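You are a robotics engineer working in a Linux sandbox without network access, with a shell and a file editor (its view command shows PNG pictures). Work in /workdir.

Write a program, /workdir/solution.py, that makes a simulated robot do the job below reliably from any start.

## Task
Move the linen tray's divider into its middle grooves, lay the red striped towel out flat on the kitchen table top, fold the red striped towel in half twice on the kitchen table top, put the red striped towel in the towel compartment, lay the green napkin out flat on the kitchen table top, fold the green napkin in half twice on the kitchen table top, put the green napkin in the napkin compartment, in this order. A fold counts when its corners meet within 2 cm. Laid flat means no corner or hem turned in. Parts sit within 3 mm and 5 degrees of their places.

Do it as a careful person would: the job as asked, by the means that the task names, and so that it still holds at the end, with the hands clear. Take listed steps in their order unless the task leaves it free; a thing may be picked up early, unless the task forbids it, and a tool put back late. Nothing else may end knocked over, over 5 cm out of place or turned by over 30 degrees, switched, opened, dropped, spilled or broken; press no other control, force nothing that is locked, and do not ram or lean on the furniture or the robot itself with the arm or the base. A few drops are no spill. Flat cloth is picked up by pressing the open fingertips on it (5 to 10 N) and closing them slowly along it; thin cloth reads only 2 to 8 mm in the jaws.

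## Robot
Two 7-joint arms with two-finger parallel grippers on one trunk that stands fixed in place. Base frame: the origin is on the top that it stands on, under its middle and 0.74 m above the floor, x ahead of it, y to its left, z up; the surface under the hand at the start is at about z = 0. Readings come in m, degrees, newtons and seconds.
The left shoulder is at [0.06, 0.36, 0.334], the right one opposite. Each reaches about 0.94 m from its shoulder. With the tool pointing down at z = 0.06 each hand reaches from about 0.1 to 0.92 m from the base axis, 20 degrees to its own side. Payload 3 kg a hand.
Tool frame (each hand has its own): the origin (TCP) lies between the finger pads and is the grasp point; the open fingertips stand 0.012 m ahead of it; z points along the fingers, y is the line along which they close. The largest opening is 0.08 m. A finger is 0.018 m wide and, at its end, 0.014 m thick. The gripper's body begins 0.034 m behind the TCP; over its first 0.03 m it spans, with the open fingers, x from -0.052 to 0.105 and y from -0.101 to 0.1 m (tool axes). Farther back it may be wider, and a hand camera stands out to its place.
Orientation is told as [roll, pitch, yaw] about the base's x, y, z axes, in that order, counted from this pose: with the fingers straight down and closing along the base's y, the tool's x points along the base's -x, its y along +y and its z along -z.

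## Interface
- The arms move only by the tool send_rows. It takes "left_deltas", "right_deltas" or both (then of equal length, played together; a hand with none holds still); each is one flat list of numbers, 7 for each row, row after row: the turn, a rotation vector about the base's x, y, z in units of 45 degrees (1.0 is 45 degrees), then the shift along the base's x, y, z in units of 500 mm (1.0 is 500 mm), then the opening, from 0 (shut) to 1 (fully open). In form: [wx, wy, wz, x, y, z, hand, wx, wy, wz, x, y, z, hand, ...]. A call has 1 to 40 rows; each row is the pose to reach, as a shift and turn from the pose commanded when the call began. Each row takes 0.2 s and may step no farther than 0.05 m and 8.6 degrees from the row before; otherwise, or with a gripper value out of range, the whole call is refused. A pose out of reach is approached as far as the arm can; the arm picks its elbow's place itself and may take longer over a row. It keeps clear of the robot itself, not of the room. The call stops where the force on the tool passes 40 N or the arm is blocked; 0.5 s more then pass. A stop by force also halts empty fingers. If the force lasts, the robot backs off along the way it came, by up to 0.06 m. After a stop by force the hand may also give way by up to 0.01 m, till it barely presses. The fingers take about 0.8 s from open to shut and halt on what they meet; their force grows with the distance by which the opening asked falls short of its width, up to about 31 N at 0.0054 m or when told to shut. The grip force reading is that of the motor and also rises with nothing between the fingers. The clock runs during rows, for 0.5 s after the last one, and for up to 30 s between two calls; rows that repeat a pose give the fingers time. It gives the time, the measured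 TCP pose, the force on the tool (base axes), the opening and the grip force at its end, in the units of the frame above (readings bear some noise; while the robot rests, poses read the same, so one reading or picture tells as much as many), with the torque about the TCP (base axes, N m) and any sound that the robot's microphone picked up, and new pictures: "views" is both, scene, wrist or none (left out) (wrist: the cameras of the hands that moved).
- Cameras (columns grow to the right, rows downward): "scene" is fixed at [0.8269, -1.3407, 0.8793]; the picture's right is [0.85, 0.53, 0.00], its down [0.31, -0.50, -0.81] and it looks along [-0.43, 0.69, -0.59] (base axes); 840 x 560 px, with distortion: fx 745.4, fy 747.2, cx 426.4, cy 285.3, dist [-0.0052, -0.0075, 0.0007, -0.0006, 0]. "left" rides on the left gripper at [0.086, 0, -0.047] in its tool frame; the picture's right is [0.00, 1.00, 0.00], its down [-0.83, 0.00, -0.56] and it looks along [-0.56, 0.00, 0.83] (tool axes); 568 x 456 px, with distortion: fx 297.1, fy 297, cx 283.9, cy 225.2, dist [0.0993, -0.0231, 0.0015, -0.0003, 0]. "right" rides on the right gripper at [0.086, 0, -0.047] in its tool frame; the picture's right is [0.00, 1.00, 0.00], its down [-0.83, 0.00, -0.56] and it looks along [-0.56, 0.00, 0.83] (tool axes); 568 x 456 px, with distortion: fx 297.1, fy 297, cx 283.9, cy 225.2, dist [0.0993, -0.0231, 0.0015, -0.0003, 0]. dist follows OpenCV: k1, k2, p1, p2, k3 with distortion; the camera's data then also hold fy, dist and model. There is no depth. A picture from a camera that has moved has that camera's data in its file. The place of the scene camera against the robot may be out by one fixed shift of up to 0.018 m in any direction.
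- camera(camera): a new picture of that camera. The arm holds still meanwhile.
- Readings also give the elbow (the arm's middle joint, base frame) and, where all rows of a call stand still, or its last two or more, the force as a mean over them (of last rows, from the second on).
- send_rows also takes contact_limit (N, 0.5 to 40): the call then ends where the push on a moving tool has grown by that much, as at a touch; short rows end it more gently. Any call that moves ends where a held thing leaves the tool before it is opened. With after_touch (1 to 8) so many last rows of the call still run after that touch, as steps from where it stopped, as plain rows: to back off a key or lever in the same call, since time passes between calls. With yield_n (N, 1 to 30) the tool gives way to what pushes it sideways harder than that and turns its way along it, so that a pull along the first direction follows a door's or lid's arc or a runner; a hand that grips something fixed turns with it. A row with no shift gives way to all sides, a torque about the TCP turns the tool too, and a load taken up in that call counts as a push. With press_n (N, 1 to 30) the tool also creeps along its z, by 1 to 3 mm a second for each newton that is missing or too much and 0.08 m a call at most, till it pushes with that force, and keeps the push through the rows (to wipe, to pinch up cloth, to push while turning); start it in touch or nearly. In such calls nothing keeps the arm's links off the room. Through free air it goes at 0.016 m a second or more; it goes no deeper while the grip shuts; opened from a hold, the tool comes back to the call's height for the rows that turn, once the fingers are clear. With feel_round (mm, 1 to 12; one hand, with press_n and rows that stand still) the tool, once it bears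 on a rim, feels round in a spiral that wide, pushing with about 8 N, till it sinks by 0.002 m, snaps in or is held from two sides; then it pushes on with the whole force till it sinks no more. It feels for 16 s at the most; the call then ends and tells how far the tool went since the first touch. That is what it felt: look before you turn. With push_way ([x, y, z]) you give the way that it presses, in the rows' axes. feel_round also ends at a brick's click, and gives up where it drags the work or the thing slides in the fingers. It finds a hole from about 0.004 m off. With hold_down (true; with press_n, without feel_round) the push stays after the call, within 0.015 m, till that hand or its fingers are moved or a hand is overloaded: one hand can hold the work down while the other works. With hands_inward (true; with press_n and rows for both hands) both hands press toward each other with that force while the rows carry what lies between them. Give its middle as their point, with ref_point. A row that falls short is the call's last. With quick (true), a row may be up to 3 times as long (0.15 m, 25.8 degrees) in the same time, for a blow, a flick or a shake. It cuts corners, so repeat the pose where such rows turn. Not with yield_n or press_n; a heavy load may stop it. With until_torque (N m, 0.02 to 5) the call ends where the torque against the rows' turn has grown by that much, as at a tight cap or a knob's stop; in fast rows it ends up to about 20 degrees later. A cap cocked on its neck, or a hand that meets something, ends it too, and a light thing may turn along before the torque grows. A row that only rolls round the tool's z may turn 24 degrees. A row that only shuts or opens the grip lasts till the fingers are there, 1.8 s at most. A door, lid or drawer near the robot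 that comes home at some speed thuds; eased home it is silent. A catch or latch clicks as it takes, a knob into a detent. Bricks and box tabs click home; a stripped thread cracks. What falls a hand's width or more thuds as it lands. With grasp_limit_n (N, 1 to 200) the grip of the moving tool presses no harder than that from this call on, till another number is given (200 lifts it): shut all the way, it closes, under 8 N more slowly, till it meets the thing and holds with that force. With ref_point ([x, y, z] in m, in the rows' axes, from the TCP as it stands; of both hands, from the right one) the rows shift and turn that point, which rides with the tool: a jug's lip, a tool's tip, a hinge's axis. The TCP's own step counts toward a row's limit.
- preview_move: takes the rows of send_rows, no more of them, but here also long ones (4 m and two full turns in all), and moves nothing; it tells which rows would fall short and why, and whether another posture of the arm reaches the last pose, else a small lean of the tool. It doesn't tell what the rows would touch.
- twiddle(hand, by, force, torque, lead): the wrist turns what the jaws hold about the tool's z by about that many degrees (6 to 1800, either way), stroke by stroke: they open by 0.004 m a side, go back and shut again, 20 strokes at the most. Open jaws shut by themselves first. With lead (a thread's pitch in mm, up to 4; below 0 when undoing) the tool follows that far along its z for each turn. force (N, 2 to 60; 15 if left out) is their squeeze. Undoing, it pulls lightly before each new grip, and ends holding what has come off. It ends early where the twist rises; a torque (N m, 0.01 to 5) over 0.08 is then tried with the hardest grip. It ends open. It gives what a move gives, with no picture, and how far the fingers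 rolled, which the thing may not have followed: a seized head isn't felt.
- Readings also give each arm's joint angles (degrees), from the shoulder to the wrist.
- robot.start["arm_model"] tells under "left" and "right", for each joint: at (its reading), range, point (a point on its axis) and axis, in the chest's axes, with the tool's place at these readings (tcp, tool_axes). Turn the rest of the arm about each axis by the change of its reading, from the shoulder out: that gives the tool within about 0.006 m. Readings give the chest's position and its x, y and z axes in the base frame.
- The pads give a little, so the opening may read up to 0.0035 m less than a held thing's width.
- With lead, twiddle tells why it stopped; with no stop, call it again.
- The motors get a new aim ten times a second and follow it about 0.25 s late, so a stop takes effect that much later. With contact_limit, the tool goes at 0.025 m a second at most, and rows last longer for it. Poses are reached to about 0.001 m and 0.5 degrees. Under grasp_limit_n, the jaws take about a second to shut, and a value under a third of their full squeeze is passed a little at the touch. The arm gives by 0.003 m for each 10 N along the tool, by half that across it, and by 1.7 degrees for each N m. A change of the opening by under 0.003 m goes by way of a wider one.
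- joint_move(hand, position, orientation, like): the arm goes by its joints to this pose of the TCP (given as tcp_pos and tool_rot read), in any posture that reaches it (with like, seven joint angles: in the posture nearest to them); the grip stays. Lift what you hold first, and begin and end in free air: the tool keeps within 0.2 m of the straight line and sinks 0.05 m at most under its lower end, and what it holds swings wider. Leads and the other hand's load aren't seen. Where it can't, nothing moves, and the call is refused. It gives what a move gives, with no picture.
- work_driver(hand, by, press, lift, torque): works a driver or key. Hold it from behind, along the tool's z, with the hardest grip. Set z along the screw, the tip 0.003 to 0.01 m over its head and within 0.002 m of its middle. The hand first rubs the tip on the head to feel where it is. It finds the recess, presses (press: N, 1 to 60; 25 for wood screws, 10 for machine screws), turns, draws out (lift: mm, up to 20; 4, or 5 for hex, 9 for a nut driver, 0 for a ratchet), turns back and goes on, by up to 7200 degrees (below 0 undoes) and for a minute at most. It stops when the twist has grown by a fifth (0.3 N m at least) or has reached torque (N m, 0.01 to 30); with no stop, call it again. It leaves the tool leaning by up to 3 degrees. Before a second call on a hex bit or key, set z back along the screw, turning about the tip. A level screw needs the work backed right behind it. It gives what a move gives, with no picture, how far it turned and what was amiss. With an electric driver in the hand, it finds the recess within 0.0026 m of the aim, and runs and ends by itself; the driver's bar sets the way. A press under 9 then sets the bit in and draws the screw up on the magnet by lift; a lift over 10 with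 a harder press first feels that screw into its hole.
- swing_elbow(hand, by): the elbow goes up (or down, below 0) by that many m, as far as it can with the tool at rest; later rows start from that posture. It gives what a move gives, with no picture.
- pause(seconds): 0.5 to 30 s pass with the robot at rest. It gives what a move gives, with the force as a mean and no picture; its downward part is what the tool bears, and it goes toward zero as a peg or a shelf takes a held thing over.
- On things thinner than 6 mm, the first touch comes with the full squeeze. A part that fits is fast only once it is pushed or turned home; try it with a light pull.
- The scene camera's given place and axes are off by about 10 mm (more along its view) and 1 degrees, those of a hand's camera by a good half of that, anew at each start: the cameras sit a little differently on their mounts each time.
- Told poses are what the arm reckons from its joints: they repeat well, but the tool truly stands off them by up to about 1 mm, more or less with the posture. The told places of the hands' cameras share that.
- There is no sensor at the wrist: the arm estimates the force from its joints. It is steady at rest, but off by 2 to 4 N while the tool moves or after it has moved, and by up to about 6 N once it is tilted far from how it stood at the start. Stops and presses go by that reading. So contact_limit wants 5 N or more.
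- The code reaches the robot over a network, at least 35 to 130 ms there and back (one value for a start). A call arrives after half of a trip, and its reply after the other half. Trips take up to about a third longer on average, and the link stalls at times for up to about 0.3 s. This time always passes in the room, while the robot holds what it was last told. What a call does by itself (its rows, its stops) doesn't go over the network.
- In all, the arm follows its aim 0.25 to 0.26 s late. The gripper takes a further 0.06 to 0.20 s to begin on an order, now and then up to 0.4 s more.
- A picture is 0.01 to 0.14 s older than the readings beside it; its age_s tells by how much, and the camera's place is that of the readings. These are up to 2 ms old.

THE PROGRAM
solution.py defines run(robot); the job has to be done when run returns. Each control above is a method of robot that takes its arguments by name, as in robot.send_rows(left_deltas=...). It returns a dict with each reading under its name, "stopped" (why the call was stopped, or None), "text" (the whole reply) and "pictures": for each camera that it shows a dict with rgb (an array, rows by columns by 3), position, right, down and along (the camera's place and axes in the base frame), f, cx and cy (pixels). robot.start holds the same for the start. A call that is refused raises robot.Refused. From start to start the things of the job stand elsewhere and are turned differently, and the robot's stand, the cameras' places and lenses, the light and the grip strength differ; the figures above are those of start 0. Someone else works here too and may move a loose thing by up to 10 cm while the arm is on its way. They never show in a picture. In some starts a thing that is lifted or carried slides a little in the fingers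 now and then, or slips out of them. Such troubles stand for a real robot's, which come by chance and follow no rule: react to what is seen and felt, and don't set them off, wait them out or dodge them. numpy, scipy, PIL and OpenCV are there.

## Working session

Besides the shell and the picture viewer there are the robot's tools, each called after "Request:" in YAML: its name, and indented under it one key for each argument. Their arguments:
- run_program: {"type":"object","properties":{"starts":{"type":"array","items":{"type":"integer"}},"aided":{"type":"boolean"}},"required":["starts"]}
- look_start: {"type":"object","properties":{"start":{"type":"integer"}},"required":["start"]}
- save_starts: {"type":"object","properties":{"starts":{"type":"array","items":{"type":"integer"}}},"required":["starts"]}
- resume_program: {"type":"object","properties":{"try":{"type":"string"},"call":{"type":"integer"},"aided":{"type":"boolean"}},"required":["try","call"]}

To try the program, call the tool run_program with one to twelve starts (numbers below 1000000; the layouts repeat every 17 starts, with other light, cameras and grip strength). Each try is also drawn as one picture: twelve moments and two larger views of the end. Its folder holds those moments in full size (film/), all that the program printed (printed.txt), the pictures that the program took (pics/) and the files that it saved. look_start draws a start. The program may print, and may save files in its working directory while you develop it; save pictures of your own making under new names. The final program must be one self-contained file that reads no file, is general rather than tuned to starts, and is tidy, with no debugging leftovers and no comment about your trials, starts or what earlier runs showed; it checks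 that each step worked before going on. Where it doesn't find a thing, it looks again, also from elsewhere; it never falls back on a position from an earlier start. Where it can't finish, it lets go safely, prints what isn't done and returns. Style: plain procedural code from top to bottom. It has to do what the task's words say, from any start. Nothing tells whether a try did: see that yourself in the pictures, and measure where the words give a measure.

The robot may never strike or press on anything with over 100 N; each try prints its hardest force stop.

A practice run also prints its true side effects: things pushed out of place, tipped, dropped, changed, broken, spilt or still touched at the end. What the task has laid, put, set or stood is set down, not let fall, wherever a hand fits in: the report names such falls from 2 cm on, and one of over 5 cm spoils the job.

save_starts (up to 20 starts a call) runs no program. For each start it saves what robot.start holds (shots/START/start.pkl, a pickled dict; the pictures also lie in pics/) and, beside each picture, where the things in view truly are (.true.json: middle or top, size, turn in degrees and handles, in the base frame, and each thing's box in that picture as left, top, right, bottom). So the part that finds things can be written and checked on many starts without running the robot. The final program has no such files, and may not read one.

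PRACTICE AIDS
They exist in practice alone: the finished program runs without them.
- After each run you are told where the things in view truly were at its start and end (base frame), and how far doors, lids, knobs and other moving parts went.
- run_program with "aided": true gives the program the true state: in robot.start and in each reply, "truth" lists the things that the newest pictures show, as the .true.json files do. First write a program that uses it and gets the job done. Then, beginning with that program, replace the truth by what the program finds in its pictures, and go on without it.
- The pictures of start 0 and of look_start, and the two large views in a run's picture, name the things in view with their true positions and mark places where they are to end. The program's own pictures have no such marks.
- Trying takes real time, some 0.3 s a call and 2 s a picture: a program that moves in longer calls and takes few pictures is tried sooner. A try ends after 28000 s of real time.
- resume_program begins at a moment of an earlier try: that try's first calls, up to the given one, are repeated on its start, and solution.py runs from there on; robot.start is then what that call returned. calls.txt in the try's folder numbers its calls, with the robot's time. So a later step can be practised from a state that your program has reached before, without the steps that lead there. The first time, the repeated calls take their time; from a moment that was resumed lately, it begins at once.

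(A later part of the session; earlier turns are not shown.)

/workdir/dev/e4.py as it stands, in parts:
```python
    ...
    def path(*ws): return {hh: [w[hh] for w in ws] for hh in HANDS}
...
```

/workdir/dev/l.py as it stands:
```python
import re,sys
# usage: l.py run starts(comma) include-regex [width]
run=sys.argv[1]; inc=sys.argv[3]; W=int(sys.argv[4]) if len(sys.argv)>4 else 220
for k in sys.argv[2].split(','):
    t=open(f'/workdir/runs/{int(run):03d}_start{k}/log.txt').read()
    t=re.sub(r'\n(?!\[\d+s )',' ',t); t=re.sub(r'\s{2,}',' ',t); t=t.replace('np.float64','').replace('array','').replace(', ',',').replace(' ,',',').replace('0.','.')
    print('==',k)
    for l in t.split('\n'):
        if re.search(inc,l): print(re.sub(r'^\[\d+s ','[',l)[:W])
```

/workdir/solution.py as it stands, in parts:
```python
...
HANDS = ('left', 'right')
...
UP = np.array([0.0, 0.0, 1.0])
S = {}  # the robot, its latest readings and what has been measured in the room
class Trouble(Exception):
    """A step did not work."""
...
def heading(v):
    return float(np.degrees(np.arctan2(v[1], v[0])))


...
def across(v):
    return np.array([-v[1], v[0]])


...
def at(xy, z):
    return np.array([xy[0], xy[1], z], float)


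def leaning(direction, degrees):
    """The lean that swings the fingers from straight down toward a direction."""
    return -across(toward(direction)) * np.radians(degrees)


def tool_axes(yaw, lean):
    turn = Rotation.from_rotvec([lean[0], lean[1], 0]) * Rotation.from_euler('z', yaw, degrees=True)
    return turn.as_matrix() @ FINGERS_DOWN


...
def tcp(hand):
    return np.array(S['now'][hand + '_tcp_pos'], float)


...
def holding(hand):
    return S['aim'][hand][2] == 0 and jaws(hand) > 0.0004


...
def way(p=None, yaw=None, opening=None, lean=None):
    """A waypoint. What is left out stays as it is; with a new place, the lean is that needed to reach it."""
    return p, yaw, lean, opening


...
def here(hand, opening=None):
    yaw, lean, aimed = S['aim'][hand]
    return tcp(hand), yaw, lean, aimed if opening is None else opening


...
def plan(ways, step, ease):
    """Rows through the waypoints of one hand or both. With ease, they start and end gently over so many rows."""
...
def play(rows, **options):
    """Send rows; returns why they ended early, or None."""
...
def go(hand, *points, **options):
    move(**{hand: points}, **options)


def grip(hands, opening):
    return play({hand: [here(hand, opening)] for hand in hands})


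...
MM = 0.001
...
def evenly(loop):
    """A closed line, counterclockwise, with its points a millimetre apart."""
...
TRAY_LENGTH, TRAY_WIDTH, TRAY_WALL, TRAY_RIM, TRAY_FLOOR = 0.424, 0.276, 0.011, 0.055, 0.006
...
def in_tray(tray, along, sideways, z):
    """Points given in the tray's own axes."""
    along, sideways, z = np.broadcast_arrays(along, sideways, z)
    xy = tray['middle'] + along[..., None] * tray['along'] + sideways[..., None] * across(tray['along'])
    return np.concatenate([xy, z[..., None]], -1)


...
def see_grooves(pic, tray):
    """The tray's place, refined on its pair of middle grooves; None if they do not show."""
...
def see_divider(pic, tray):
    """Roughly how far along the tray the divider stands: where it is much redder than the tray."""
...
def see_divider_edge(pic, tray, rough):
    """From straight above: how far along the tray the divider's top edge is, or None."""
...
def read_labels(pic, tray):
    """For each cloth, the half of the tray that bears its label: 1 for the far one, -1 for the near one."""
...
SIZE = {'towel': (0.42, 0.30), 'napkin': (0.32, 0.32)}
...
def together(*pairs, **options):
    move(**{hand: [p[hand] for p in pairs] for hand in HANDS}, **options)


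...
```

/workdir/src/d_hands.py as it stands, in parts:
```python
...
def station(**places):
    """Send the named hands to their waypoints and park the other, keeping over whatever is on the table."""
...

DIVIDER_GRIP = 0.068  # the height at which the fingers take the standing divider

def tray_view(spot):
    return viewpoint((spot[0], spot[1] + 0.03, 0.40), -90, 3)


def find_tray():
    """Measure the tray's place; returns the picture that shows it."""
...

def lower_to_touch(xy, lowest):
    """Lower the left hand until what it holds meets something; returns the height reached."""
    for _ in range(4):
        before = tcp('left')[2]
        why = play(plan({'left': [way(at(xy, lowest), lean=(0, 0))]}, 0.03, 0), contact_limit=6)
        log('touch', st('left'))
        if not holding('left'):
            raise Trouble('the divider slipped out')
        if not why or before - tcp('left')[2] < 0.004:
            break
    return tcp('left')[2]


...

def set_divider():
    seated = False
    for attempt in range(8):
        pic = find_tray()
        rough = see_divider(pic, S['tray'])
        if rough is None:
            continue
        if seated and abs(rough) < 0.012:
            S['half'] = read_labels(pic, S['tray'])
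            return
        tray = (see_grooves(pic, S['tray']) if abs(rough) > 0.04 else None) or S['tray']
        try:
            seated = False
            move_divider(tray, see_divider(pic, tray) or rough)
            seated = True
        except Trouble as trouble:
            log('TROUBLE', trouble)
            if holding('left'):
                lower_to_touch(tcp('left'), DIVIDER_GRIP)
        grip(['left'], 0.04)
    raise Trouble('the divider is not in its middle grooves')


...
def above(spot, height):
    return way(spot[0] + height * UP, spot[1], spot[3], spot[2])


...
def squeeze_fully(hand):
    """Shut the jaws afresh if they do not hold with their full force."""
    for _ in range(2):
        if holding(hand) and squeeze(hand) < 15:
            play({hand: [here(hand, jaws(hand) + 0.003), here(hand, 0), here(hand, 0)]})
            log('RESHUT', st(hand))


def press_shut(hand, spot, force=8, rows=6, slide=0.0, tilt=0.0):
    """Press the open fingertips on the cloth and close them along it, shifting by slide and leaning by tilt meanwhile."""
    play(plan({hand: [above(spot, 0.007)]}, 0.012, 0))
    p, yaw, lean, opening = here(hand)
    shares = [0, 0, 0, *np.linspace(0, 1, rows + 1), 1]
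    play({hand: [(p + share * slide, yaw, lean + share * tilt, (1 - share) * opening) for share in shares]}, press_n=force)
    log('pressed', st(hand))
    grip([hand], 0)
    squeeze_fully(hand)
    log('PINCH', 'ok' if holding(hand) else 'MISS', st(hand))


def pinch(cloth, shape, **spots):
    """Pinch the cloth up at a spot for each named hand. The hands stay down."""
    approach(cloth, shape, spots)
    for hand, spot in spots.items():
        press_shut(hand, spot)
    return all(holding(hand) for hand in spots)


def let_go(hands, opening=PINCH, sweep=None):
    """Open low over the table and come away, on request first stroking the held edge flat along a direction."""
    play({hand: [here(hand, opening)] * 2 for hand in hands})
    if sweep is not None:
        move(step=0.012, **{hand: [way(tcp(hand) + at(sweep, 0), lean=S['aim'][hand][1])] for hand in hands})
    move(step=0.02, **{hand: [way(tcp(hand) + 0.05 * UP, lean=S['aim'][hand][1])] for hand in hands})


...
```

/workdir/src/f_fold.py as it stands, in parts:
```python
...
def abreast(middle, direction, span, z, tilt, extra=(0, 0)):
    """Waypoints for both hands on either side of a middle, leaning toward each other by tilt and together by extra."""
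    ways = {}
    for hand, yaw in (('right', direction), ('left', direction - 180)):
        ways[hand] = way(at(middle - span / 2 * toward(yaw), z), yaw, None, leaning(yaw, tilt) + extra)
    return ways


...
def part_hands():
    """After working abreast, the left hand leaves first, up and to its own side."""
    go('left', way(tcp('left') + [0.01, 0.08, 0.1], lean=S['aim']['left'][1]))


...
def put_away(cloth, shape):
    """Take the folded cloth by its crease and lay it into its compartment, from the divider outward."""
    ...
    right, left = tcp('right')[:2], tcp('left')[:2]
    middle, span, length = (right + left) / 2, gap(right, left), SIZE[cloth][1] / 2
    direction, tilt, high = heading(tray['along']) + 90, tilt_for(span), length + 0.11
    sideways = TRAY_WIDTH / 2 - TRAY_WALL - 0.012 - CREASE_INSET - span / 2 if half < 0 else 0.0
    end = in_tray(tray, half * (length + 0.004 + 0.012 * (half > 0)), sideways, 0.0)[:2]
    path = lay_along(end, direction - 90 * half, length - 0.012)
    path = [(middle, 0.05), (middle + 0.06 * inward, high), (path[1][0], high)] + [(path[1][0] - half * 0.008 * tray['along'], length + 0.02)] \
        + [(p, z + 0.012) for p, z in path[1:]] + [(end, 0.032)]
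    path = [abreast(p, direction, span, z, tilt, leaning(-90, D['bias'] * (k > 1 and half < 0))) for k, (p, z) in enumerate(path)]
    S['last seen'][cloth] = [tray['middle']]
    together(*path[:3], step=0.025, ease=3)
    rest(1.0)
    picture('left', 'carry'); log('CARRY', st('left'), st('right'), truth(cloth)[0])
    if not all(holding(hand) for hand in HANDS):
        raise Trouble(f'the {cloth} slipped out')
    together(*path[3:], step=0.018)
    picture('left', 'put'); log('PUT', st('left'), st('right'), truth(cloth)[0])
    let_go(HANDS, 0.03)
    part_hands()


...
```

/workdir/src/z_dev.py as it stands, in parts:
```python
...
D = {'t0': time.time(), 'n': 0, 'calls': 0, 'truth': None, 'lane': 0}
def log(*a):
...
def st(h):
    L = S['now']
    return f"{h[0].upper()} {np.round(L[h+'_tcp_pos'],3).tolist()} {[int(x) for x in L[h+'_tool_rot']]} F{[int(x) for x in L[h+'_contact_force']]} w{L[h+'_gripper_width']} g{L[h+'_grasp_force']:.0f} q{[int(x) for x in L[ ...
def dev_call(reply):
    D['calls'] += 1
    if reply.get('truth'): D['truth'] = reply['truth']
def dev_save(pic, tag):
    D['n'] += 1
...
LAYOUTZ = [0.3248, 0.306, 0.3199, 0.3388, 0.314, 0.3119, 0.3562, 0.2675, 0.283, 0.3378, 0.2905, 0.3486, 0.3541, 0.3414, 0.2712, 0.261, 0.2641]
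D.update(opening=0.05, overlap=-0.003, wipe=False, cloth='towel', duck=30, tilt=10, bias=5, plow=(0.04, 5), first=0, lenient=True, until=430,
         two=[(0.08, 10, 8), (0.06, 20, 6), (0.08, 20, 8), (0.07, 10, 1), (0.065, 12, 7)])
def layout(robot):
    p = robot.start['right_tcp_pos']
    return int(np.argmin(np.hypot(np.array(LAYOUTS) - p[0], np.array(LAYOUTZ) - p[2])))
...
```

View /workdir/tmp/m.jpg

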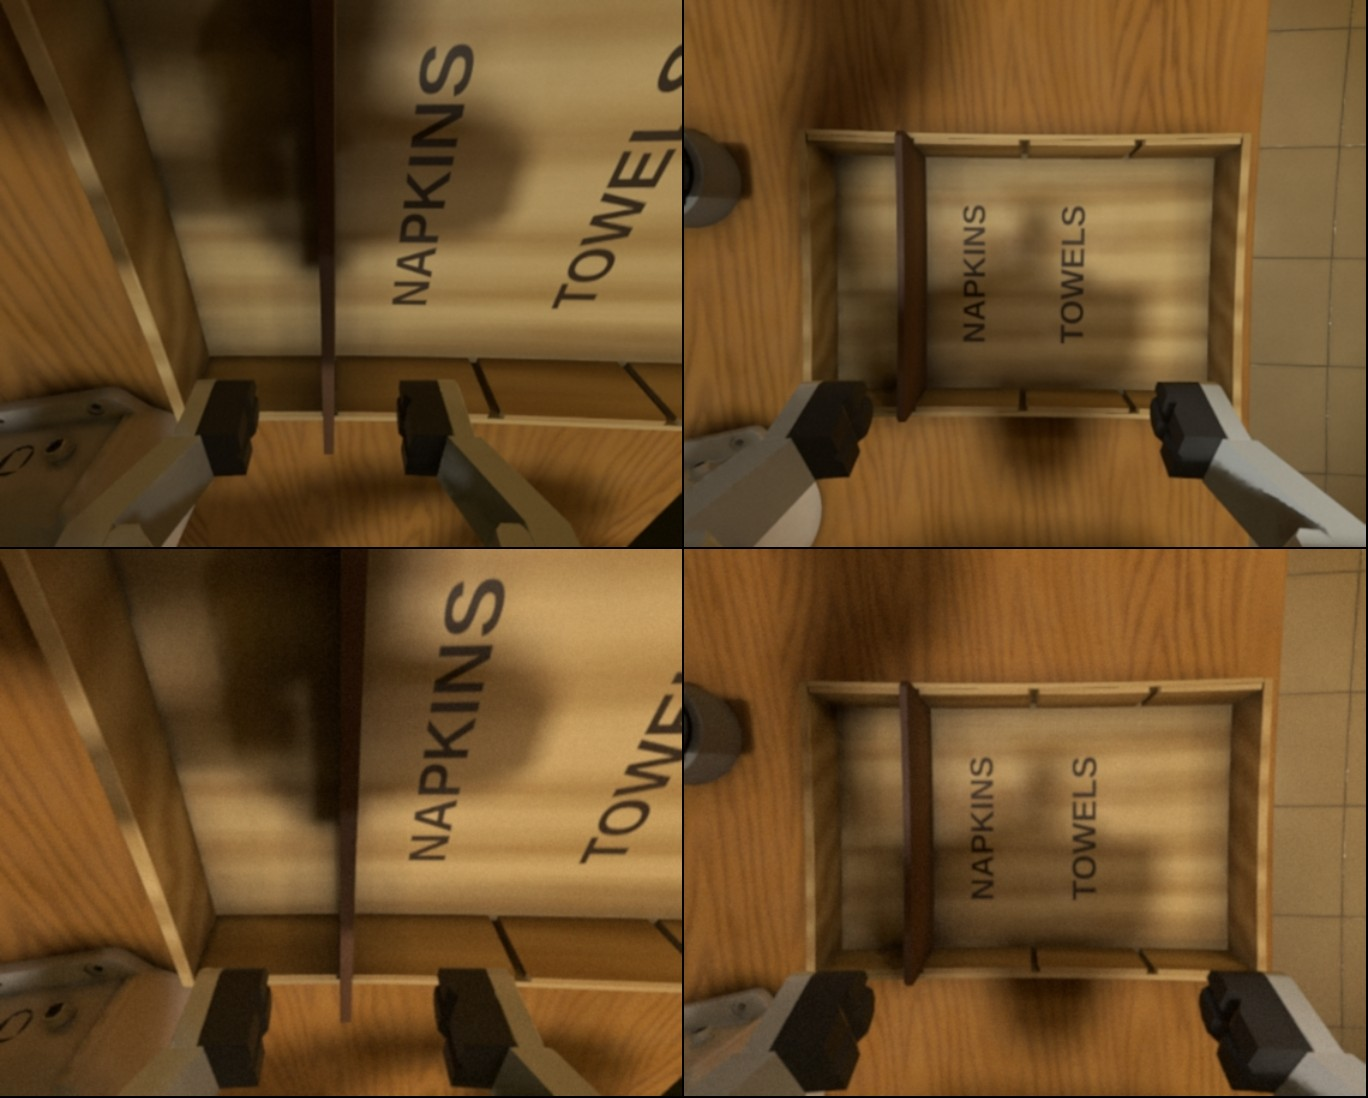

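```bash
cd /workdir; python3 dev/l.py 010 2 '.' 230 | sed -n 8,24p; sed -n 15,24p runs/010_start2/calls.txt | cut -c1-200; python3 dev/l.py 010 11,10 '!!|TROUBLE|lane|PUT|CARRY|X ' 260 | tail -32; cat dev/x2.py
```

```text
[18.0 c13] groove -.0001 .7678
[18.0 c13] groove -.0001 .1943
[18.0 c13] divider [-.113,-.092] 9.5345
[21.1 c15] divider edge -.1111 7.6354
[23.1 c17] div grip L [.244,-.098,.068] [0,0,-90] F[0,-1,-1] w.0058 g41 q[49,21,16,137,-14,22,-11]
[24.9 c18] !! stopped in row 7 (left hand): the held thing left the tool; the commanded pose is now the measured one [] L [.283,-.096,.124] [0,0,-89] F[0,0,-1] w.0 g31 q[44,14,19,135,-9,30,-19]
[24.9 c18] TROUBLE stopped in row 7 (left hand): the held thing left the tool; the commanded pose is now the measured one
[28.2 c22] tray .7243 .5 [.3544,-.0941]
[28.2 c22] divider [-.113,-.09] 9.4479
[28.2 c22] groove -.0001 .7091
[28.2 c22] groove -.0005 .2379
[28.2 c22] divider [-.112,-.09] 9.3313
[3.5 c24] divider edge -.1109 7.8735
[33.0 c26] div grip L [.243,-.095,.068] [0,0,-89] F[0,1,0] w.0058 g41 q[47,21,18,138,-17,22,-9]
[38.2 c28] touch L [.352,-.095,.068] [0,0,-89] F[1,0,1] w.0058 g41 q[42,26,13,128,-14,26,-22]
[38.2 c28] seat 0 0 .0676
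[42.4 c32] tray .7643 .25 [.3546,-.0946]
15 21.2 s camera
16 22.4 s send_rows
17 23.1 s send_rows
18 24.9 s send_rows
19 26.1 s send_rows
20 26.9 s send_rows
21 28.2 s send_rows
22 28.3 s camera
23 30.5 s send_rows
24 30.5 s camera
== 11
[.0 c0] lane {'lane': 11,'cloth': 'napkin','duck': 15,'tilt': 5,'bias': 0}
[3.4 c19] !! stopped in row 2 (left hand): the force on the tool changed by as much as was asked; the commanded pose now li [] L [.353,-.098,.068] [0,0,-90] F[0,0,0] w.0058 g40 q[43,26,12,127,-12,26,-24]
[49.2 c29] !! stopped in row 7 (right hand): the force on the tool passed its limit at 40 N (the readings are from after the [] R [.28,.327,.012] [0,0,0] F[0,0,1] w.0309 g0 q[46,64,34,77,-41,51,92]
[53.0 c32] !! stopped in row 5 (left hand): the force on the tool passed its limit at 40 N (the readings are from after the [] L [.57,.326,.013] [0,0,-179] F[0,0,0] w.0445 g0 q[8,30,-3,132,6,17,-180]
[84.6 c47] !! stopped in row 4 (right hand): the force on the tool passed its limit at 40 N (the readings are from after the [] R [.437,.162,.013] [0,-5,89] F[0,1,1] w.0799 g0 q[26,49,27,104,-34,30,-15]
[133.0 c71] CARRY L [.33,.002,.267] [0,-5,-90] F[1,0,0] w.0 g31 q[18,-16,33,144,17,46,-50] R [.331,-.127,.267] [0,-5,90] F[-1,0,0] w.0 g30 q[9,-35,30,158,27,52,-70] [[.429,-.718,.001],[.467,-.613,.001],[.404,-.693,.011],[.468,-.877,.001]]
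[137.4 c72] PUT L [.19,.003,.032] [0,-4,-90] F[0,-2,0] w.0 g31 q[55,18,6,158,-30,0,1] R [.189,-.126,.032] [0,-5,89] F[0,0,1] w.0 g30 q[20,20,50,173,51,-17,-72] [[.429,-.718,.001],[.467,-.613,.001],[.404,-.693,.011],[.468,-.877,.001]]
[144.0 c76] !! stopped in row 3 (right hand): the arm was blocked (upper arm on something outside); the commanded pose is now [] L [.2,.082,.181] [-1,0,-90] F[0,0,0] w.0299 g0 q[47,-26,19,169,15,38,-38] R [.188,-.125,.111] [4,3,89] F[0,0,0] w.0299 g0 q[3,-35,7
== 10
[.0 c0] lane {'lane': 10,'cloth': 'towel','duck': 15,'tilt': 5,'bias': 0}
[27.7 c19] !! stopped in row 2 (left hand): the force on the tool changed by as much as was asked; the commanded pose now li [] L [.352,-.098,.068] [0,0,-89] F[-1,0,1] w.0056 g32 q[43,26,13,127,-13,26,-23]
[46.6 c29] !! stopped in row 6 (right hand): the force on the tool passed its limit at 40 N (the readings are from after the [] R [.301,.312,.012] [0,0,0] F[0,0,1] w.0328 g0 q[41,63,37,80,-44,51,92]
[5.7 c32] !! stopped in row 7 (left hand): the force on the tool passed its limit at 40 N (the readings are from after the [] L [.57,.311,.012] [0,0,-180] F[0,0,1] w.0308 g0 q[8,31,-2,131,4,17,-177]
[83.0 c47] !! stopped in row 5 (right hand): the force on the tool passed its limit at 40 N (the readings are from after the [] R [.447,.164,.012] [0,0,89] F[0,0,2] w.0644 g0 q[24,52,31,99,-39,39,-13]
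[84.3 c48] !! stopped in row 1 (right hand): the force on the tool passed its limit at 40 N (the readings are from after the [] R [.447,.164,.012] [0,0,89] F[-1,0,0] w.0 g0 q[24,52,31,99,-39,39,-13]
[87.8 c50] !! stopped in row 7 (left hand): the force on the tool passed its limit at 40 N (the readings are from after the [] L [.445,.341,.013] [0,-1,-89] F[1,0,0] w.029 g1 q[8,21,-1,154,25,4,-107]
[129.0 c71] CARRY L [.385,-.007,.258] [0,-1,-90] F[0,1,0] w.0 g25 q[32,-4,15,136,3,47,-44] R [.383,-.186,.256] [0,-1,89] F[0,1,1] w.0 g25 q[-3,-30,32,156,22,51,-79] [[.23,-.735,.008],[.247,-.613,.001],[.199,-.528,.002],[.029,-.683,.002]]
[133.2 c72] PUT L [.518,-.007,.032] [0,-1,-90] F[-1,-1,0] w.0 g24 q[30,35,7,117,-7,26,-47] R [.517,-.187,.032] [0,-1,89] F[0,0,1] w.0 g25 q[-5,28,21,136,-27,18,-50] [[.23,-.735,.008],[.247,-.613,.001],[.199,-.528,.002],[.029,-.683,.002]] 
_jaws = jaws
def fake_shape(x0, x1, y0, y1):
    q = np.array([(x0, y0), (x1, y0), (x1, y1), (x0, y1)])
    return {'outline': evenly(np.concatenate([np.linspace(a, b, 200, endpoint=False) for a, b in zip(q, np.roll(q, -1, 0))]))}
def dev_start(robot):
    k = layout(robot); j = k // 2
    D.update(lane=k, cloth=['towel', 'napkin'][k % 2], wipe=True, duck=[30, 0, 15][j % 3], tilt=[10, 0, 5, 15, 10, 5][j], bias=[0, 0, 5, 8, 10, 0][j], two=[(0.08, 20, 3)])
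    log('lane', {x: D[x] for x in ('lane', 'cloth', 'duck', 'tilt', 'bias')})
def do_cloth(cloth):
    global jaws, still_there, squeeze_fully, picture, find_tray
    jaws = lambda h: max(_jaws(h), 0.004); still_there = lambda *a: True; squeeze_fully = lambda h: None
    picture = lambda *a: None; find_tray = lambda: None
    L, Dp = SIZE[cloth]; yl = 0.536 - max(L / 2 + 0.015, 0.21) + L / 2
    for name, f in (('fold1', lambda: fold(cloth, fake_shape(0.585 - Dp, 0.585, yl - L, yl), 0)),
                    ('fold2', lambda: fold(cloth, fake_shape(0.596 - Dp, 0.596, 0.146, 0.146 + L / 2), 1)),
                    ('carry', lambda: put_away(cloth, fake_shape(0.572 - Dp / 2, 0.572, 0.146, 0.146 + L / 2)))):
        try:
            station(left=view_of('left', bench(), 0.44))
            log('STEP', name)
            f()
        except Exception as e:
            log('FAILED', name, repr(e), st('left'), st('right'))
            grip(HANDS, 0.03)
    station(left=tray_view((0.35, -0.1)))
```

```bash
cd /workdir; cp -r src tmp/src_v7; python3 - <<'E'
import re
s=open('src/d_hands.py').read()
a=s.index('def lower_to_touch'); b=s.index('def set_divider')
s=s[:a]+'''def lower_divider(xy, lowest, step, limit):
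    """Lower the held divider; returns whether it got down without meeting anything."""
    why = play(plan({'left': [way(at(xy, lowest), lean=(0, 0))]}, step, 0), contact_limit=limit)
    log('lowered', lowest, st('left'))
    if not holding('left'):
        raise Trouble('the divider slipped out')
    return not why or tcp('left')[2] < lowest + 0.002


def seat_divider(tray, aim, yaw, seated):
    """Lower the held divider into the grooves at aim, feeling round for them; seated is the hand's height when it is home."""
    on_rim = seated + TRAY_RIM - TRAY_FLOOR
    for along, sideways, turn in D['tries']:
        xy = aim + MM * (along * tray['along'] + sideways * across(tray['along']))
        go('left', way(at(tcp('left'), on_rim + 0.006), lean=(0, 0)), way(at(xy, on_rim + 0.006), yaw + turn, lean=(0, 0)), step=0.02)
        if lower_divider(xy, on_rim - 0.008, 0.002, 6) and lower_divider(xy, seated - 0.001, 0.03, 14):
            log('SEAT', along, sideways, turn, 'yes')
            if D['map']: continue
            return
        log('SEAT', along, sideways, turn, 'no')
        # An end that catches on the rim tilts the divider in the fingers: it is levelled again beside the grooves.
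        beside, clear = aim - 0.012 * tray['along'], 2 * on_rim + 0.005 - tcp('left')[2]
        go('left', way(at(xy, clear), lean=(0, 0)), way(at(beside, clear), lean=(0, 0)), step=0.02)
        lower_divider(beside, on_rim - 0.004, 0.003, 14)
    raise Trouble('the divider would not go into its grooves')


def move_divider(tray, rough):
    yaw = heading(tray['along']) - 90
    go('left', way(in_tray(tray, rough, 0.0, 0.15), yaw, 0.04, (0, 0)))
    exact = see_divider_edge(picture('left', 'div'), tray, rough)
    if exact is None or abs(exact - rough) > 0.006:
        raise Trouble('the divider is not where it was seen')
    go('left', way(in_tray(tray, exact, 0.0, DIVIDER_GRIP), lean=(0, 0)), step=0.03, ease=2)
    picture('left', 'open')
    grip(['left'], 0)
    log('div grip', st('left'), S['now']['left_tool_rot'], yaw)
    if jaws('left') < 0.003:
        raise Trouble('the fingers missed the divider')
    seat_divider(tray, tcp('left')[:2] - exact * tray['along'], yaw, tcp('left')[2])


'''+s[b:]
s=s.replace("lower_to_touch(tcp('left'), DIVIDER_GRIP)","lower_divider(tcp('left'), DIVIDER_GRIP, 0.03, 6)")
s=s.replace("DIVIDER_GRIP = 0.068","DIVIDER_GRIP = 0.06")
a=s.index('def press_shut'); b=s.index('def pinch(')
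s=s[:a]+'''def press_shut(hand, spot, force=8, rows=6, slide=0.0, tilt=0.0):
    """Press the open fingertips on the cloth and close them along it, shifting by slide and leaning by tilt meanwhile."""
    lowest = 0.009 * abs(tool_axes(*spot[1:3])[2, 0]) + (spot[3] / 2 + 0.007) * abs(tool_axes(*spot[1:3])[2, 1])
    play(plan({hand: [above(spot, lowest + 0.0005)]}, 0.006, 2))
    for _ in range(3):
        p, yaw, lean, _ = here(hand)
        left = min(jaws(hand) / spot[3], 1)
        shares = left * np.array([0, 0, *np.linspace(0, 1, rows + 1), 1])
        if not play({hand: [(p + share * slide, yaw, lean + share * tilt, (left - share) * spot[3]) for share in shares]}, press_n=force):
            break
    log('pressed', st(hand))
    grip([hand], 0)
    squeeze_fully(hand)
    log('PINCH', 'ok' if holding(hand) else 'MISS', st(hand))


'''+s[b:]
open('src/d_hands.py','w').write(s)

s=open('src/f_fold.py').read()
s=s.replace("""    path = [abreast(p, direction, span, z, tilt, leaning(-90, D['bias'] * (k > 1 and half < 0))) for k, (p, z) in enumerate(path)]
""","""    path = [abreast(p, direction, span, z, tilt) for p, z in path]
    for ways in path[2:] if half < 0 else []:
        p, yaw, lean, _ = ways['right']
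        ways['right'] = way(p, yaw, None, lean + leaning(180, D['bias']))
""")
s=s.replace("""    let_go(HANDS, 0.03)
    part_hands()
""","""    play({hand: [here(hand, 0.03)] * 2 for hand in HANDS})
    together({hand: way(tcp(hand) + 0.02 * UP, lean=S['aim'][hand][1]) for hand in HANDS}, path[4], step=0.025)
    part_hands()
""")
open('src/f_fold.py','w').write(s)

s=open('src/z_dev.py').read()
s=s.replace("    D['calls'] += 1\n","    D['calls'] += 1\n    if S['now']['clock'] > D['until'] + 45: raise SystemError('dev clock cap')\n")
s=s.replace("duck=30, tilt=10, bias=5,","duck=25, tilt=8, bias=15, map=False, tries=[(0,0,0),(0,0,0.4),(0,0,-0.4),(1,0,0),(-1,0,0),(0,1,0),(0,-1,0)],")
open('src/z_dev.py','w').write(s)
E
cat > dev/x3.py <<'E'
_jaws = jaws
def fake_shape(x0, x1, y0, y1):
    q = np.array([(x0, y0), (x1, y0), (x1, y1), (x0, y1)])
    return {'outline': evenly(np.concatenate([np.linspace(a, b, 200, endpoint=False) for a, b in zip(q, np.roll(q, -1, 0))]))}
def dev_start(robot):
    k = layout(robot); j = k // 2
    D.update(lane=k, cloth='napkin', until=130, tilt=[8, 4][k % 2], bias=[10, 15, 20][k % 3], map=True)
    D['tries'] = [(0,0,0),(1.2,0,0),(-1.2,0,0),(0,0,.5),(0,0,-.5),(0,1.5,0),(0,-1.5,0),(0,0,0)] if k % 2 else [(0,0,0),(0,0,1),(0,0,-1),(0,3,0),(0,-3,0),(2.2,0,0),(-2.2,0,0),(0,0,0)]
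    log('lane', {x: D[x] for x in ('lane', 'cloth', 'duck', 'tilt', 'bias')})
def set_divider():
    pic = find_tray(); tray = see_grooves(pic, S['tray']) or S['tray']; S['half'] = read_labels(pic, S['tray'])
    try: move_divider(tray, see_divider(pic, tray))
    except Trouble as t: log('TROUBLE', t)
    picture('left', 'held')
    lower_divider(tcp('left'), DIVIDER_GRIP, 0.03, 14)
    grip(['left'], 0.04)
    find_tray()
def do_cloth(cloth):
    global jaws, still_there, squeeze_fully, picture, find_tray
    jaws = lambda h: max(_jaws(h), 0.004); still_there = lambda *a: True; squeeze_fully = lambda h: None
    picture = lambda *a: None; find_tray = lambda: None
    L, Dp = SIZE[cloth]
    try:
        put_away(cloth, fake_shape(0.572 - Dp / 2, 0.572, 0.146, 0.146 + L / 2))
        log('OUT', st('left'), st('right'))
    except Exception as e:
        log('FAILED', repr(e), st('left'), st('right'))
        grip(HANDS, 0.03)
    station(left=tray_view((0.35, -0.1)))
E
./build.sh; cat dev/x3.py >> solution.py
```

```text
1467 solution.py
```

Request:
run_program:
  starts: [0,1,2,3,4,5,6,7,8,9,10,11]
  aided: true

```text
start 0: the program ran to its end; ended at 143 s after 80 calls; force stops 1, the hardest at 45 N; side effects: none; picture: runs/011_start0/film.png
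truly, at the start (base frame, m): tray divider middle [0.243, -0.097, 0.045], turned 90.0 degrees; red striped towel middle [0.242, -0.696, 0.016], its own corners [[0.243, -0.768, 0.003], [0.321, -0.677, 0.001], [0.282, -0.594, 0.01], [0.106, -0.653, 0.002]], 27% lying open; towel compartment top [0.457, -0.097, 0.006], turned 90.0 degrees; green napkin middle [0.517, -0.743, 0.021], its own corners [[0.494, -0.744, 0.001], [0.532, -0.615, 0.001], [0.465, -0.693, 0.001], [0.52, -0.891, 0.002]], 24% lying open; napkin compartment top [0.249, -0.097, 0.006], turned 90.0 degrees; linen tray middle [0.353, -0.097, 0.028], turned 90.0 degrees
truly, at the end (base frame, m): tray divider middle [0.3, -0.103, 0.034], turned 89.0 degrees; red striped towel middle [0.242, -0.696, 0.016], its own corners [[0.243, -0.768, 0.003], [0.321, -0.677, 0.001], [0.282, -0.594, 0.01], [0.106, -0.653, 0.002]], 27% lying open; kitchen table top top [0.198, -0.182, 0.0], turned 90.0 degrees; towel compartment top [0.456, -0.098, 0.006], turned 89.0 degrees; green napkin middle [0.517, -0.743, 0.021], its own corners [[0.494, -0.744, 0.001], [0.532, -0.615, 0.001], [0.465, -0.693, 0.001], [0.52, -0.891, 0.002]], 24% lying open; napkin compartment top [0.248, -0.095, 0.006], turned 89.0 degrees; linen tray middle [0.352, -0.096, 0.028], turned 89.0 degrees

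start 1: the program ran to its end; ended at 133 s after 76 calls; force stops 1, the hardest at 46 N; side effects: none; picture: runs/011_start1/film.png
truly, at the start (base frame, m): tray divider middle [0.243, -0.097, 0.045], turned 90.0 degrees; red striped towel middle [0.225, -0.643, 0.02], its own corners [[0.232, -0.697, 0.001], [0.302, -0.623, 0.001], [0.263, -0.549, 0.004], [0.102, -0.661, 0.001]], 26% lying open; towel compartment top [0.457, -0.097, 0.006], turned 90.0 degrees; green napkin middle [0.451, -0.733, 0.02], its own corners [[0.429, -0.718, 0.001], [0.467, -0.613, 0.001], [0.404, -0.693, 0.011], [0.468, -0.877, 0.001]], 18% lying open; napkin compartment top [0.249, -0.097, 0.006], turned 90.0 degrees; linen tray middle [0.353, -0.097, 0.028], turned 90.0 degrees
truly, at the end (base frame, m): tray divider middle [0.301, -0.089, 0.035], turned 91.0 degrees; red striped towel middle [0.225, -0.643, 0.02], its own corners [[0.232, -0.697, 0.001], [0.302, -0.623, 0.001], [0.263, -0.549, 0.004], [0.102, -0.661, 0.001]], 26% lying open; kitchen table top top [0.198, -0.182, 0.0], turned 90.0 degrees; towel compartment top [0.457, -0.097, 0.006], turned 90.0 degrees; green napkin middle [0.451, -0.733, 0.02], its own corners [[0.429, -0.718, 0.001], [0.467, -0.613, 0.001], [0.404, -0.693, 0.011], [0.468, -0.877, 0.001]], 18% lying open; napkin compartment top [0.249, -0.097, 0.006], turned 90.0 degrees; linen tray middle [0.353, -0.097, 0.028], turned 90.0 degrees

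start 2: the program ran to its end; ended at 114 s after 72 calls; force stops 1, the hardest at 51 N; side effects: none; picture: runs/011_start2/film.png
truly, at the start (base frame, m): tray divider middle [0.243, -0.097, 0.045], turned 90.0 degrees; red striped towel middle [0.224, -0.733, 0.021], its own corners [[0.272, -0.824, 0.003], [0.265, -0.71, 0.002], [0.262, -0.61, 0.001], [0.102, -0.802, 0.001]], 27% lying open; kitchen table top top [0.198, -0.182, 0.0], turned 90.0 degrees; towel compartment top [0.457, -0.097, 0.006], turned 90.0 degrees; green napkin middle [0.517, -0.711, 0.022], its own corners [[0.496, -0.722, 0.003], [0.533, -0.599, 0.001], [0.48, -0.676, 0.001], [0.491, -0.859, 0.002]], 24% lying open; napkin compartment top [0.249, -0.097, 0.006], turned 90.0 degrees; linen tray middle [0.353, -0.097, 0.028], turned 90.0 degrees
truly, at the end (base frame, m): tray divider middle [0.317, -0.097, 0.058], turned 91.0 degrees; red striped towel middle [0.224, -0.733, 0.021], its own corners [[0.272, -0.824, 0.003], [0.265, -0.71, 0.002], [0.262, -0.61, 0.001], [0.102, -0.802, 0.001]], 27% lying open; kitchen table top top [0.198, -0.182, 0.0], turned 90.0 degrees; towel compartment top [0.458, -0.097, 0.006], turned 90.0 degrees; green napkin middle [0.517, -0.711, 0.022], its own corners [[0.496, -0.722, 0.003], [0.533, -0.599, 0.001], [0.48, -0.676, 0.001], [0.491, -0.859, 0.002]], 24% lying open; napkin compartment top [0.25, -0.097, 0.006], turned 90.0 degrees; linen tray middle [0.354, -0.097, 0.028], turned 90.0 degrees

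start 3: the program ran to its end; ended at 112 s after 67 calls; force stops 0; side effects: none; picture: runs/011_start3/film.png
truly, at the start (base frame, m): tray divider middle [0.243, -0.097, 0.045], turned 90.0 degrees; red striped towel middle [0.198, -0.708, 0.018], its own corners [[0.206, -0.763, 0.001], [0.273, -0.662, 0.001], [0.196, -0.601, 0.001], [0.033, -0.769, 0.002]], 30% lying open; towel compartment top [0.457, -0.097, 0.006], turned 90.0 degrees; green napkin middle [0.507, -0.746, 0.018], its own corners [[0.48, -0.727, 0.001], [0.501, -0.607, 0.001], [0.464, -0.699, 0.024], [0.555, -0.888, 0.003]], 21% lying open; napkin compartment top [0.249, -0.097, 0.006], turned 90.0 degrees; linen tray middle [0.353, -0.097, 0.028], turned 90.0 degrees
truly, at the end (base frame, m): tray divider middle [0.354, -0.096, 0.045], turned 90.0 degrees; red striped towel middle [0.198, -0.708, 0.018], its own corners [[0.206, -0.763, 0.001], [0.273, -0.662, 0.001], [0.196, -0.601, 0.001], [0.033, -0.769, 0.002]], 30% lying open; kitchen table top top [0.198, -0.182, 0.0], turned 90.0 degrees; towel compartment top [0.458, -0.097, 0.006], turned 90.0 degrees; green napkin middle [0.507, -0.746, 0.018], its own corners [[0.48, -0.727, 0.001], [0.501, -0.607, 0.001], [0.464, -0.699, 0.024], [0.555, -0.888, 0.003]], 21% lying open; napkin compartment top [0.25, -0.097, 0.006], turned 90.0 degrees; linen tray middle [0.354, -0.097, 0.028], turned 90.0 degrees

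start 4: the program ran to its end; ended at 137 s after 78 calls; force stops 0; side effects: none; picture: runs/011_start4/film.png
truly, at the start (base frame, m): tray divider middle [0.243, -0.097, 0.045], turned 90.0 degrees; red striped towel middle [0.161, -0.679, 0.021], its own corners [[0.186, -0.796, 0.011], [0.218, -0.662, 0.001], [0.224, -0.55, 0.001], [0.007, -0.657, 0.001]], 27% lying open; towel compartment top [0.457, -0.097, 0.006], turned 90.0 degrees; green napkin middle [0.46, -0.648, 0.025], its own corners [[0.423, -0.663, 0.001], [0.419, -0.552, 0.001], [0.415, -0.633, 0.049], [0.516, -0.65, 0.001]], 17% lying open; napkin compartment top [0.249, -0.097, 0.006], turned 90.0 degrees; linen tray middle [0.353, -0.097, 0.028], turned 90.0 degrees
truly, at the end (base frame, m): tray divider middle [0.33, -0.085, 0.035], turned 96.0 degrees; red striped towel middle [0.161, -0.679, 0.021], its own corners [[0.186, -0.796, 0.011], [0.218, -0.662, 0.001], [0.224, -0.55, 0.001], [0.007, -0.657, 0.001]], 27% lying open; kitchen table top top [0.198, -0.182, 0.0], turned 90.0 degrees; towel compartment top [0.457, -0.097, 0.006], turned 90.0 degrees; green napkin middle [0.46, -0.648, 0.025], its own corners [[0.423, -0.663, 0.001], [0.419, -0.552, 0.001], [0.415, -0.633, 0.049], [0.516, -0.65, 0.001]], 17% lying open; napkin compartment top [0.249, -0.097, 0.006], turned 90.0 degrees; linen tray middle [0.353, -0.097, 0.028], turned 90.0 degrees

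start 5: the program ran to its end; ended at 116 s after 69 calls; force stops 1, the hardest at 51 N; side effects: none; picture: runs/011_start5/film.png
truly, at the start (base frame, m): tray divider middle [0.243, -0.097, 0.045], turned 90.0 degrees; red striped towel middle [0.226, -0.686, 0.02], its own corners [[0.218, -0.763, 0.001], [0.294, -0.673, 0.002], [0.276, -0.601, 0.001], [0.064, -0.698, 0.001]], 28% lying open; green napkin middle [0.497, -0.721, 0.023], its own corners [[0.471, -0.701, 0.001], [0.52, -0.604, 0.001], [0.446, -0.659, 0.001], [0.486, -0.852, 0.001]], 20% lying open; linen tray middle [0.353, -0.097, 0.028], turned 90.0 degrees
truly, at the end (base frame, m): tray divider middle [0.298, -0.108, 0.035], turned 90.0 degrees; red striped towel middle [0.226, -0.686, 0.02], its own corners [[0.218, -0.763, 0.001], [0.294, -0.673, 0.002], [0.276, -0.601, 0.001], [0.064, -0.698, 0.001]], 28% lying open; kitchen table top top [0.198, -0.182, 0.0], turned 90.0 degrees; towel compartment top [0.455, -0.094, 0.006], turned 90.0 degrees; green napkin middle [0.497, -0.721, 0.023], its own corners [[0.471, -0.701, 0.001], [0.52, -0.604, 0.001], [0.446, -0.659, 0.001], [0.486, -0.852, 0.001]], 20% lying open; napkin compartment top [0.247, -0.095, 0.006], turned 90.0 degrees; linen tray middle [0.351, -0.095, 0.028], turned 90.0 degrees

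start 6: the program ran to its end; ended at 143 s after 80 calls; force stops 1, the hardest at 50 N; side effects: none; picture: runs/011_start6/film.png
truly, at the start (base frame, m): tray divider middle [0.243, -0.097, 0.045], turned 90.0 degrees; red striped towel middle [0.222, -0.716, 0.016], its own corners [[0.248, -0.799, 0.001], [0.307, -0.679, 0.001], [0.227, -0.609, 0.007], [0.049, -0.738, 0.003]], 30% lying open; towel compartment top [0.457, -0.097, 0.006], turned 90.0 degrees; green napkin middle [0.451, -0.733, 0.02], its own corners [[0.429, -0.718, 0.001], [0.467, -0.613, 0.001], [0.404, -0.693, 0.011], [0.468, -0.877, 0.001]], 18% lying open; napkin compartment top [0.249, -0.097, 0.006], turned 90.0 degrees; linen tray middle [0.353, -0.097, 0.028], turned 90.0 degrees
truly, at the end (base frame, m): tray divider middle [0.318, -0.106, 0.035], turned 84.0 degrees; red striped towel middle [0.222, -0.716, 0.016], its own corners [[0.248, -0.799, 0.001], [0.307, -0.679, 0.001], [0.227, -0.609, 0.007], [0.049, -0.738, 0.003]], 30% lying open; kitchen table top top [0.198, -0.182, 0.0], turned 90.0 degrees; towel compartment top [0.457, -0.097, 0.006], turned 90.0 degrees; green napkin middle [0.451, -0.733, 0.02], its own corners [[0.429, -0.718, 0.001], [0.467, -0.613, 0.001], [0.404, -0.693, 0.011], [0.468, -0.877, 0.001]], 18% lying open; napkin compartment top [0.249, -0.097, 0.006], turned 90.0 degrees; linen tray middle [0.353, -0.097, 0.028], turned 90.0 degrees

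start 7: the program ran to its end; ended at 111 s after 69 calls; force stops 0; side effects: none; picture: runs/011_start7/film.png
truly, at the start (base frame, m): tray divider middle [0.243, -0.097, 0.045], turned 90.0 degrees; red striped towel middle [0.181, -0.701, 0.018], its own corners [[0.2, -0.785, 0.004], [0.24, -0.661, 0.001], [0.173, -0.59, 0.003], [0.014, -0.75, 0.001]], 30% lying open; towel compartment top [0.457, -0.097, 0.006], turned 90.0 degrees; green napkin middle [0.481, -0.708, 0.024], its own corners [[0.439, -0.716, 0.001], [0.438, -0.601, 0.001], [0.449, -0.694, 0.057], [0.508, -0.817, 0.001]], 17% lying open; napkin compartment top [0.249, -0.097, 0.006], turned 90.0 degrees; linen tray middle [0.353, -0.097, 0.028], turned 90.0 degrees
truly, at the end (base frame, m): tray divider middle [0.351, -0.097, 0.045], turned 90.0 degrees; red striped towel middle [0.181, -0.701, 0.018], its own corners [[0.2, -0.785, 0.004], [0.24, -0.661, 0.001], [0.173, -0.59, 0.003], [0.014, -0.75, 0.001]], 30% lying open; kitchen table top top [0.198, -0.182, 0.0], turned 90.0 degrees; towel compartment top [0.455, -0.096, 0.006], turned 90.0 degrees; green napkin middle [0.481, -0.708, 0.024], its own corners [[0.439, -0.716, 0.001], [0.438, -0.601, 0.001], [0.449, -0.694, 0.057], [0.508, -0.817, 0.001]], 17% lying open; napkin compartment top [0.247, -0.097, 0.006], turned 90.0 degrees; linen tray middle [0.351, -0.097, 0.028], turned 90.0 degrees

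start 8: the program ran to its end; ended at 121 s after 72 calls; force stops 1, the hardest at 69 N; side effects: none; picture: runs/011_start8/film.png
truly, at the start (base frame, m): tray divider middle [0.243, -0.097, 0.045], turned 90.0 degrees; red striped towel middle [0.178, -0.674, 0.016], its own corners [[0.197, -0.75, 0.001], [0.277, -0.643, 0.001], [0.192, -0.558, 0.015], [0.015, -0.692, 0.001]], 32% lying open; towel compartment top [0.457, -0.097, 0.006], turned 90.0 degrees; green napkin middle [0.502, -0.695, 0.024], its own corners [[0.468, -0.682, 0.001], [0.519, -0.575, 0.001], [0.452, -0.665, 0.035], [0.508, -0.843, 0.001]], 19% lying open; napkin compartment top [0.249, -0.097, 0.006], turned 90.0 degrees; linen tray middle [0.353, -0.097, 0.028], turned 90.0 degrees
truly, at the end (base frame, m): tray divider middle [0.315, -0.098, 0.058], turned 91.0 degrees; red striped towel middle [0.178, -0.674, 0.016], its own corners [[0.197, -0.75, 0.001], [0.277, -0.643, 0.001], [0.192, -0.558, 0.015], [0.015, -0.692, 0.001]], 32% lying open; kitchen table top top [0.198, -0.182, 0.0], turned 90.0 degrees; towel compartment top [0.455, -0.097, 0.006], turned 90.0 degrees; green napkin middle [0.502, -0.695, 0.024], its own corners [[0.468, -0.682, 0.001], [0.519, -0.575, 0.001], [0.452, -0.665, 0.035], [0.508, -0.843, 0.001]], 19% lying open; napkin compartment top [0.247, -0.097, 0.006], turned 90.0 degrees; linen tray middle [0.351, -0.097, 0.028], turned 90.0 degrees

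start 9: the program ran to its end; ended at 28 s after 21 calls; force stops 0; side effects: none; picture: runs/011_start9/film.png
truly, at the start (base frame, m): tray divider middle [0.243, -0.097, 0.045], turned 90.0 degrees; red striped towel middle [0.22, -0.716, 0.021], its own corners [[0.228, -0.819, 0.008], [0.294, -0.709, 0.002], [0.269, -0.61, 0.006], [0.09, -0.738, 0.001]], 26% lying open; towel compartment top [0.457, -0.097, 0.006], turned 90.0 degrees; green napkin middle [0.486, -0.739, 0.02], its own corners [[0.449, -0.729, 0.001], [0.48, -0.606, 0.001], [0.431, -0.697, 0.022], [0.529, -0.884, 0.001]], 18% lying open; napkin compartment top [0.249, -0.097, 0.006], turned 90.0 degrees; linen tray middle [0.353, -0.097, 0.028], turned 90.0 degrees
truly, at the end (base frame, m): tray divider middle [0.243, -0.097, 0.045], turned 90.0 degrees; red striped towel middle [0.22, -0.716, 0.021], its own corners [[0.228, -0.819, 0.008], [0.294, -0.709, 0.002], [0.269, -0.61, 0.006], [0.09, -0.738, 0.001]], 26% lying open; towel compartment top [0.457, -0.097, 0.006], turned 90.0 degrees; green napkin middle [0.486, -0.739, 0.02], its own corners [[0.449, -0.729, 0.001], [0.48, -0.606, 0.001], [0.431, -0.697, 0.022], [0.529, -0.884, 0.001]], 18% lying open; napkin compartment top [0.249, -0.097, 0.006], turned 90.0 degrees; linen tray middle [0.353, -0.097, 0.028], turned 90.0 degrees

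start 10: the program ran to its end; ended at 135 s after 80 calls; force stops 1, the hardest at 40 N; side effects: none; picture: runs/011_start10/film.png
truly, at the start (base frame, m): tray divider middle [0.243, -0.097, 0.045], turned 90.0 degrees; red striped towel middle [0.195, -0.642, 0.02], its own corners [[0.23, -0.735, 0.008], [0.247, -0.613, 0.001], [0.199, -0.528, 0.002], [0.029, -0.683, 0.002]], 30% lying open; towel compartment top [0.457, -0.097, 0.006], turned 90.0 degrees; green napkin middle [0.489, -0.682, 0.028], its own corners [[0.454, -0.665, 0.001], [0.514, -0.572, 0.001], [0.465, -0.617, 0.025], [0.543, -0.79, 0.006]], 17% lying open; napkin compartment top [0.249, -0.097, 0.006], turned 90.0 degrees; linen tray middle [0.353, -0.097, 0.028], turned 90.0 degrees
truly, at the end (base frame, m): tray divider middle [0.326, -0.089, 0.035], turned 101.0 degrees; red striped towel middle [0.195, -0.642, 0.02], its own corners [[0.23, -0.735, 0.008], [0.247, -0.613, 0.001], [0.199, -0.528, 0.002], [0.029, -0.683, 0.002]], 30% lying open; kitchen table top top [0.198, -0.182, 0.0], turned 90.0 degrees; towel compartment top [0.457, -0.097, 0.006], turned 90.0 degrees; green napkin middle [0.489, -0.682, 0.028], its own corners [[0.454, -0.665, 0.001], [0.514, -0.572, 0.001], [0.465, -0.617, 0.025], [0.543, -0.79, 0.006]], 17% lying open; napkin compartment top [0.249, -0.098, 0.006], turned 90.0 degrees; linen tray middle [0.353, -0.097, 0.028], turned 90.0 degrees

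start 11: the program ran to its end; ended at 29 s after 21 calls; force stops 0; side effects: none; picture: runs/011_start11/film.png
truly, at the start (base frame, m): tray divider middle [0.243, -0.097, 0.045], turned 90.0 degrees; red striped towel middle [0.253, -0.695, 0.019], its own corners [[0.273, -0.785, 0.011], [0.331, -0.656, 0.001], [0.264, -0.584, 0.001], [0.13, -0.721, 0.015]], 28% lying open; towel compartment top [0.457, -0.097, 0.006], turned 90.0 degrees; green napkin middle [0.451, -0.733, 0.02], its own corners [[0.429, -0.718, 0.001], [0.467, -0.613, 0.001], [0.404, -0.693, 0.011], [0.468, -0.877, 0.001]], 18% lying open; napkin compartment top [0.249, -0.097, 0.006], turned 90.0 degrees; linen tray middle [0.353, -0.097, 0.028], turned 90.0 degrees
truly, at the end (base frame, m): tray divider middle [0.243, -0.098, 0.045], turned 90.0 degrees; red striped towel middle [0.253, -0.695, 0.019], its own corners [[0.273, -0.785, 0.011], [0.331, -0.656, 0.001], [0.264, -0.584, 0.001], [0.13, -0.721, 0.015]], 28% lying open; towel compartment top [0.457, -0.097, 0.006], turned 90.0 degrees; green napkin middle [0.451, -0.733, 0.02], its own corners [[0.429, -0.718, 0.001], [0.467, -0.613, 0.001], [0.404, -0.693, 0.011], [0.468, -0.877, 0.001]], 18% lying open; napkin compartment top [0.249, -0.097, 0.006], turned 90.0 degrees; linen tray middle [0.353, -0.097, 0.028], turned 90.0 degrees
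```

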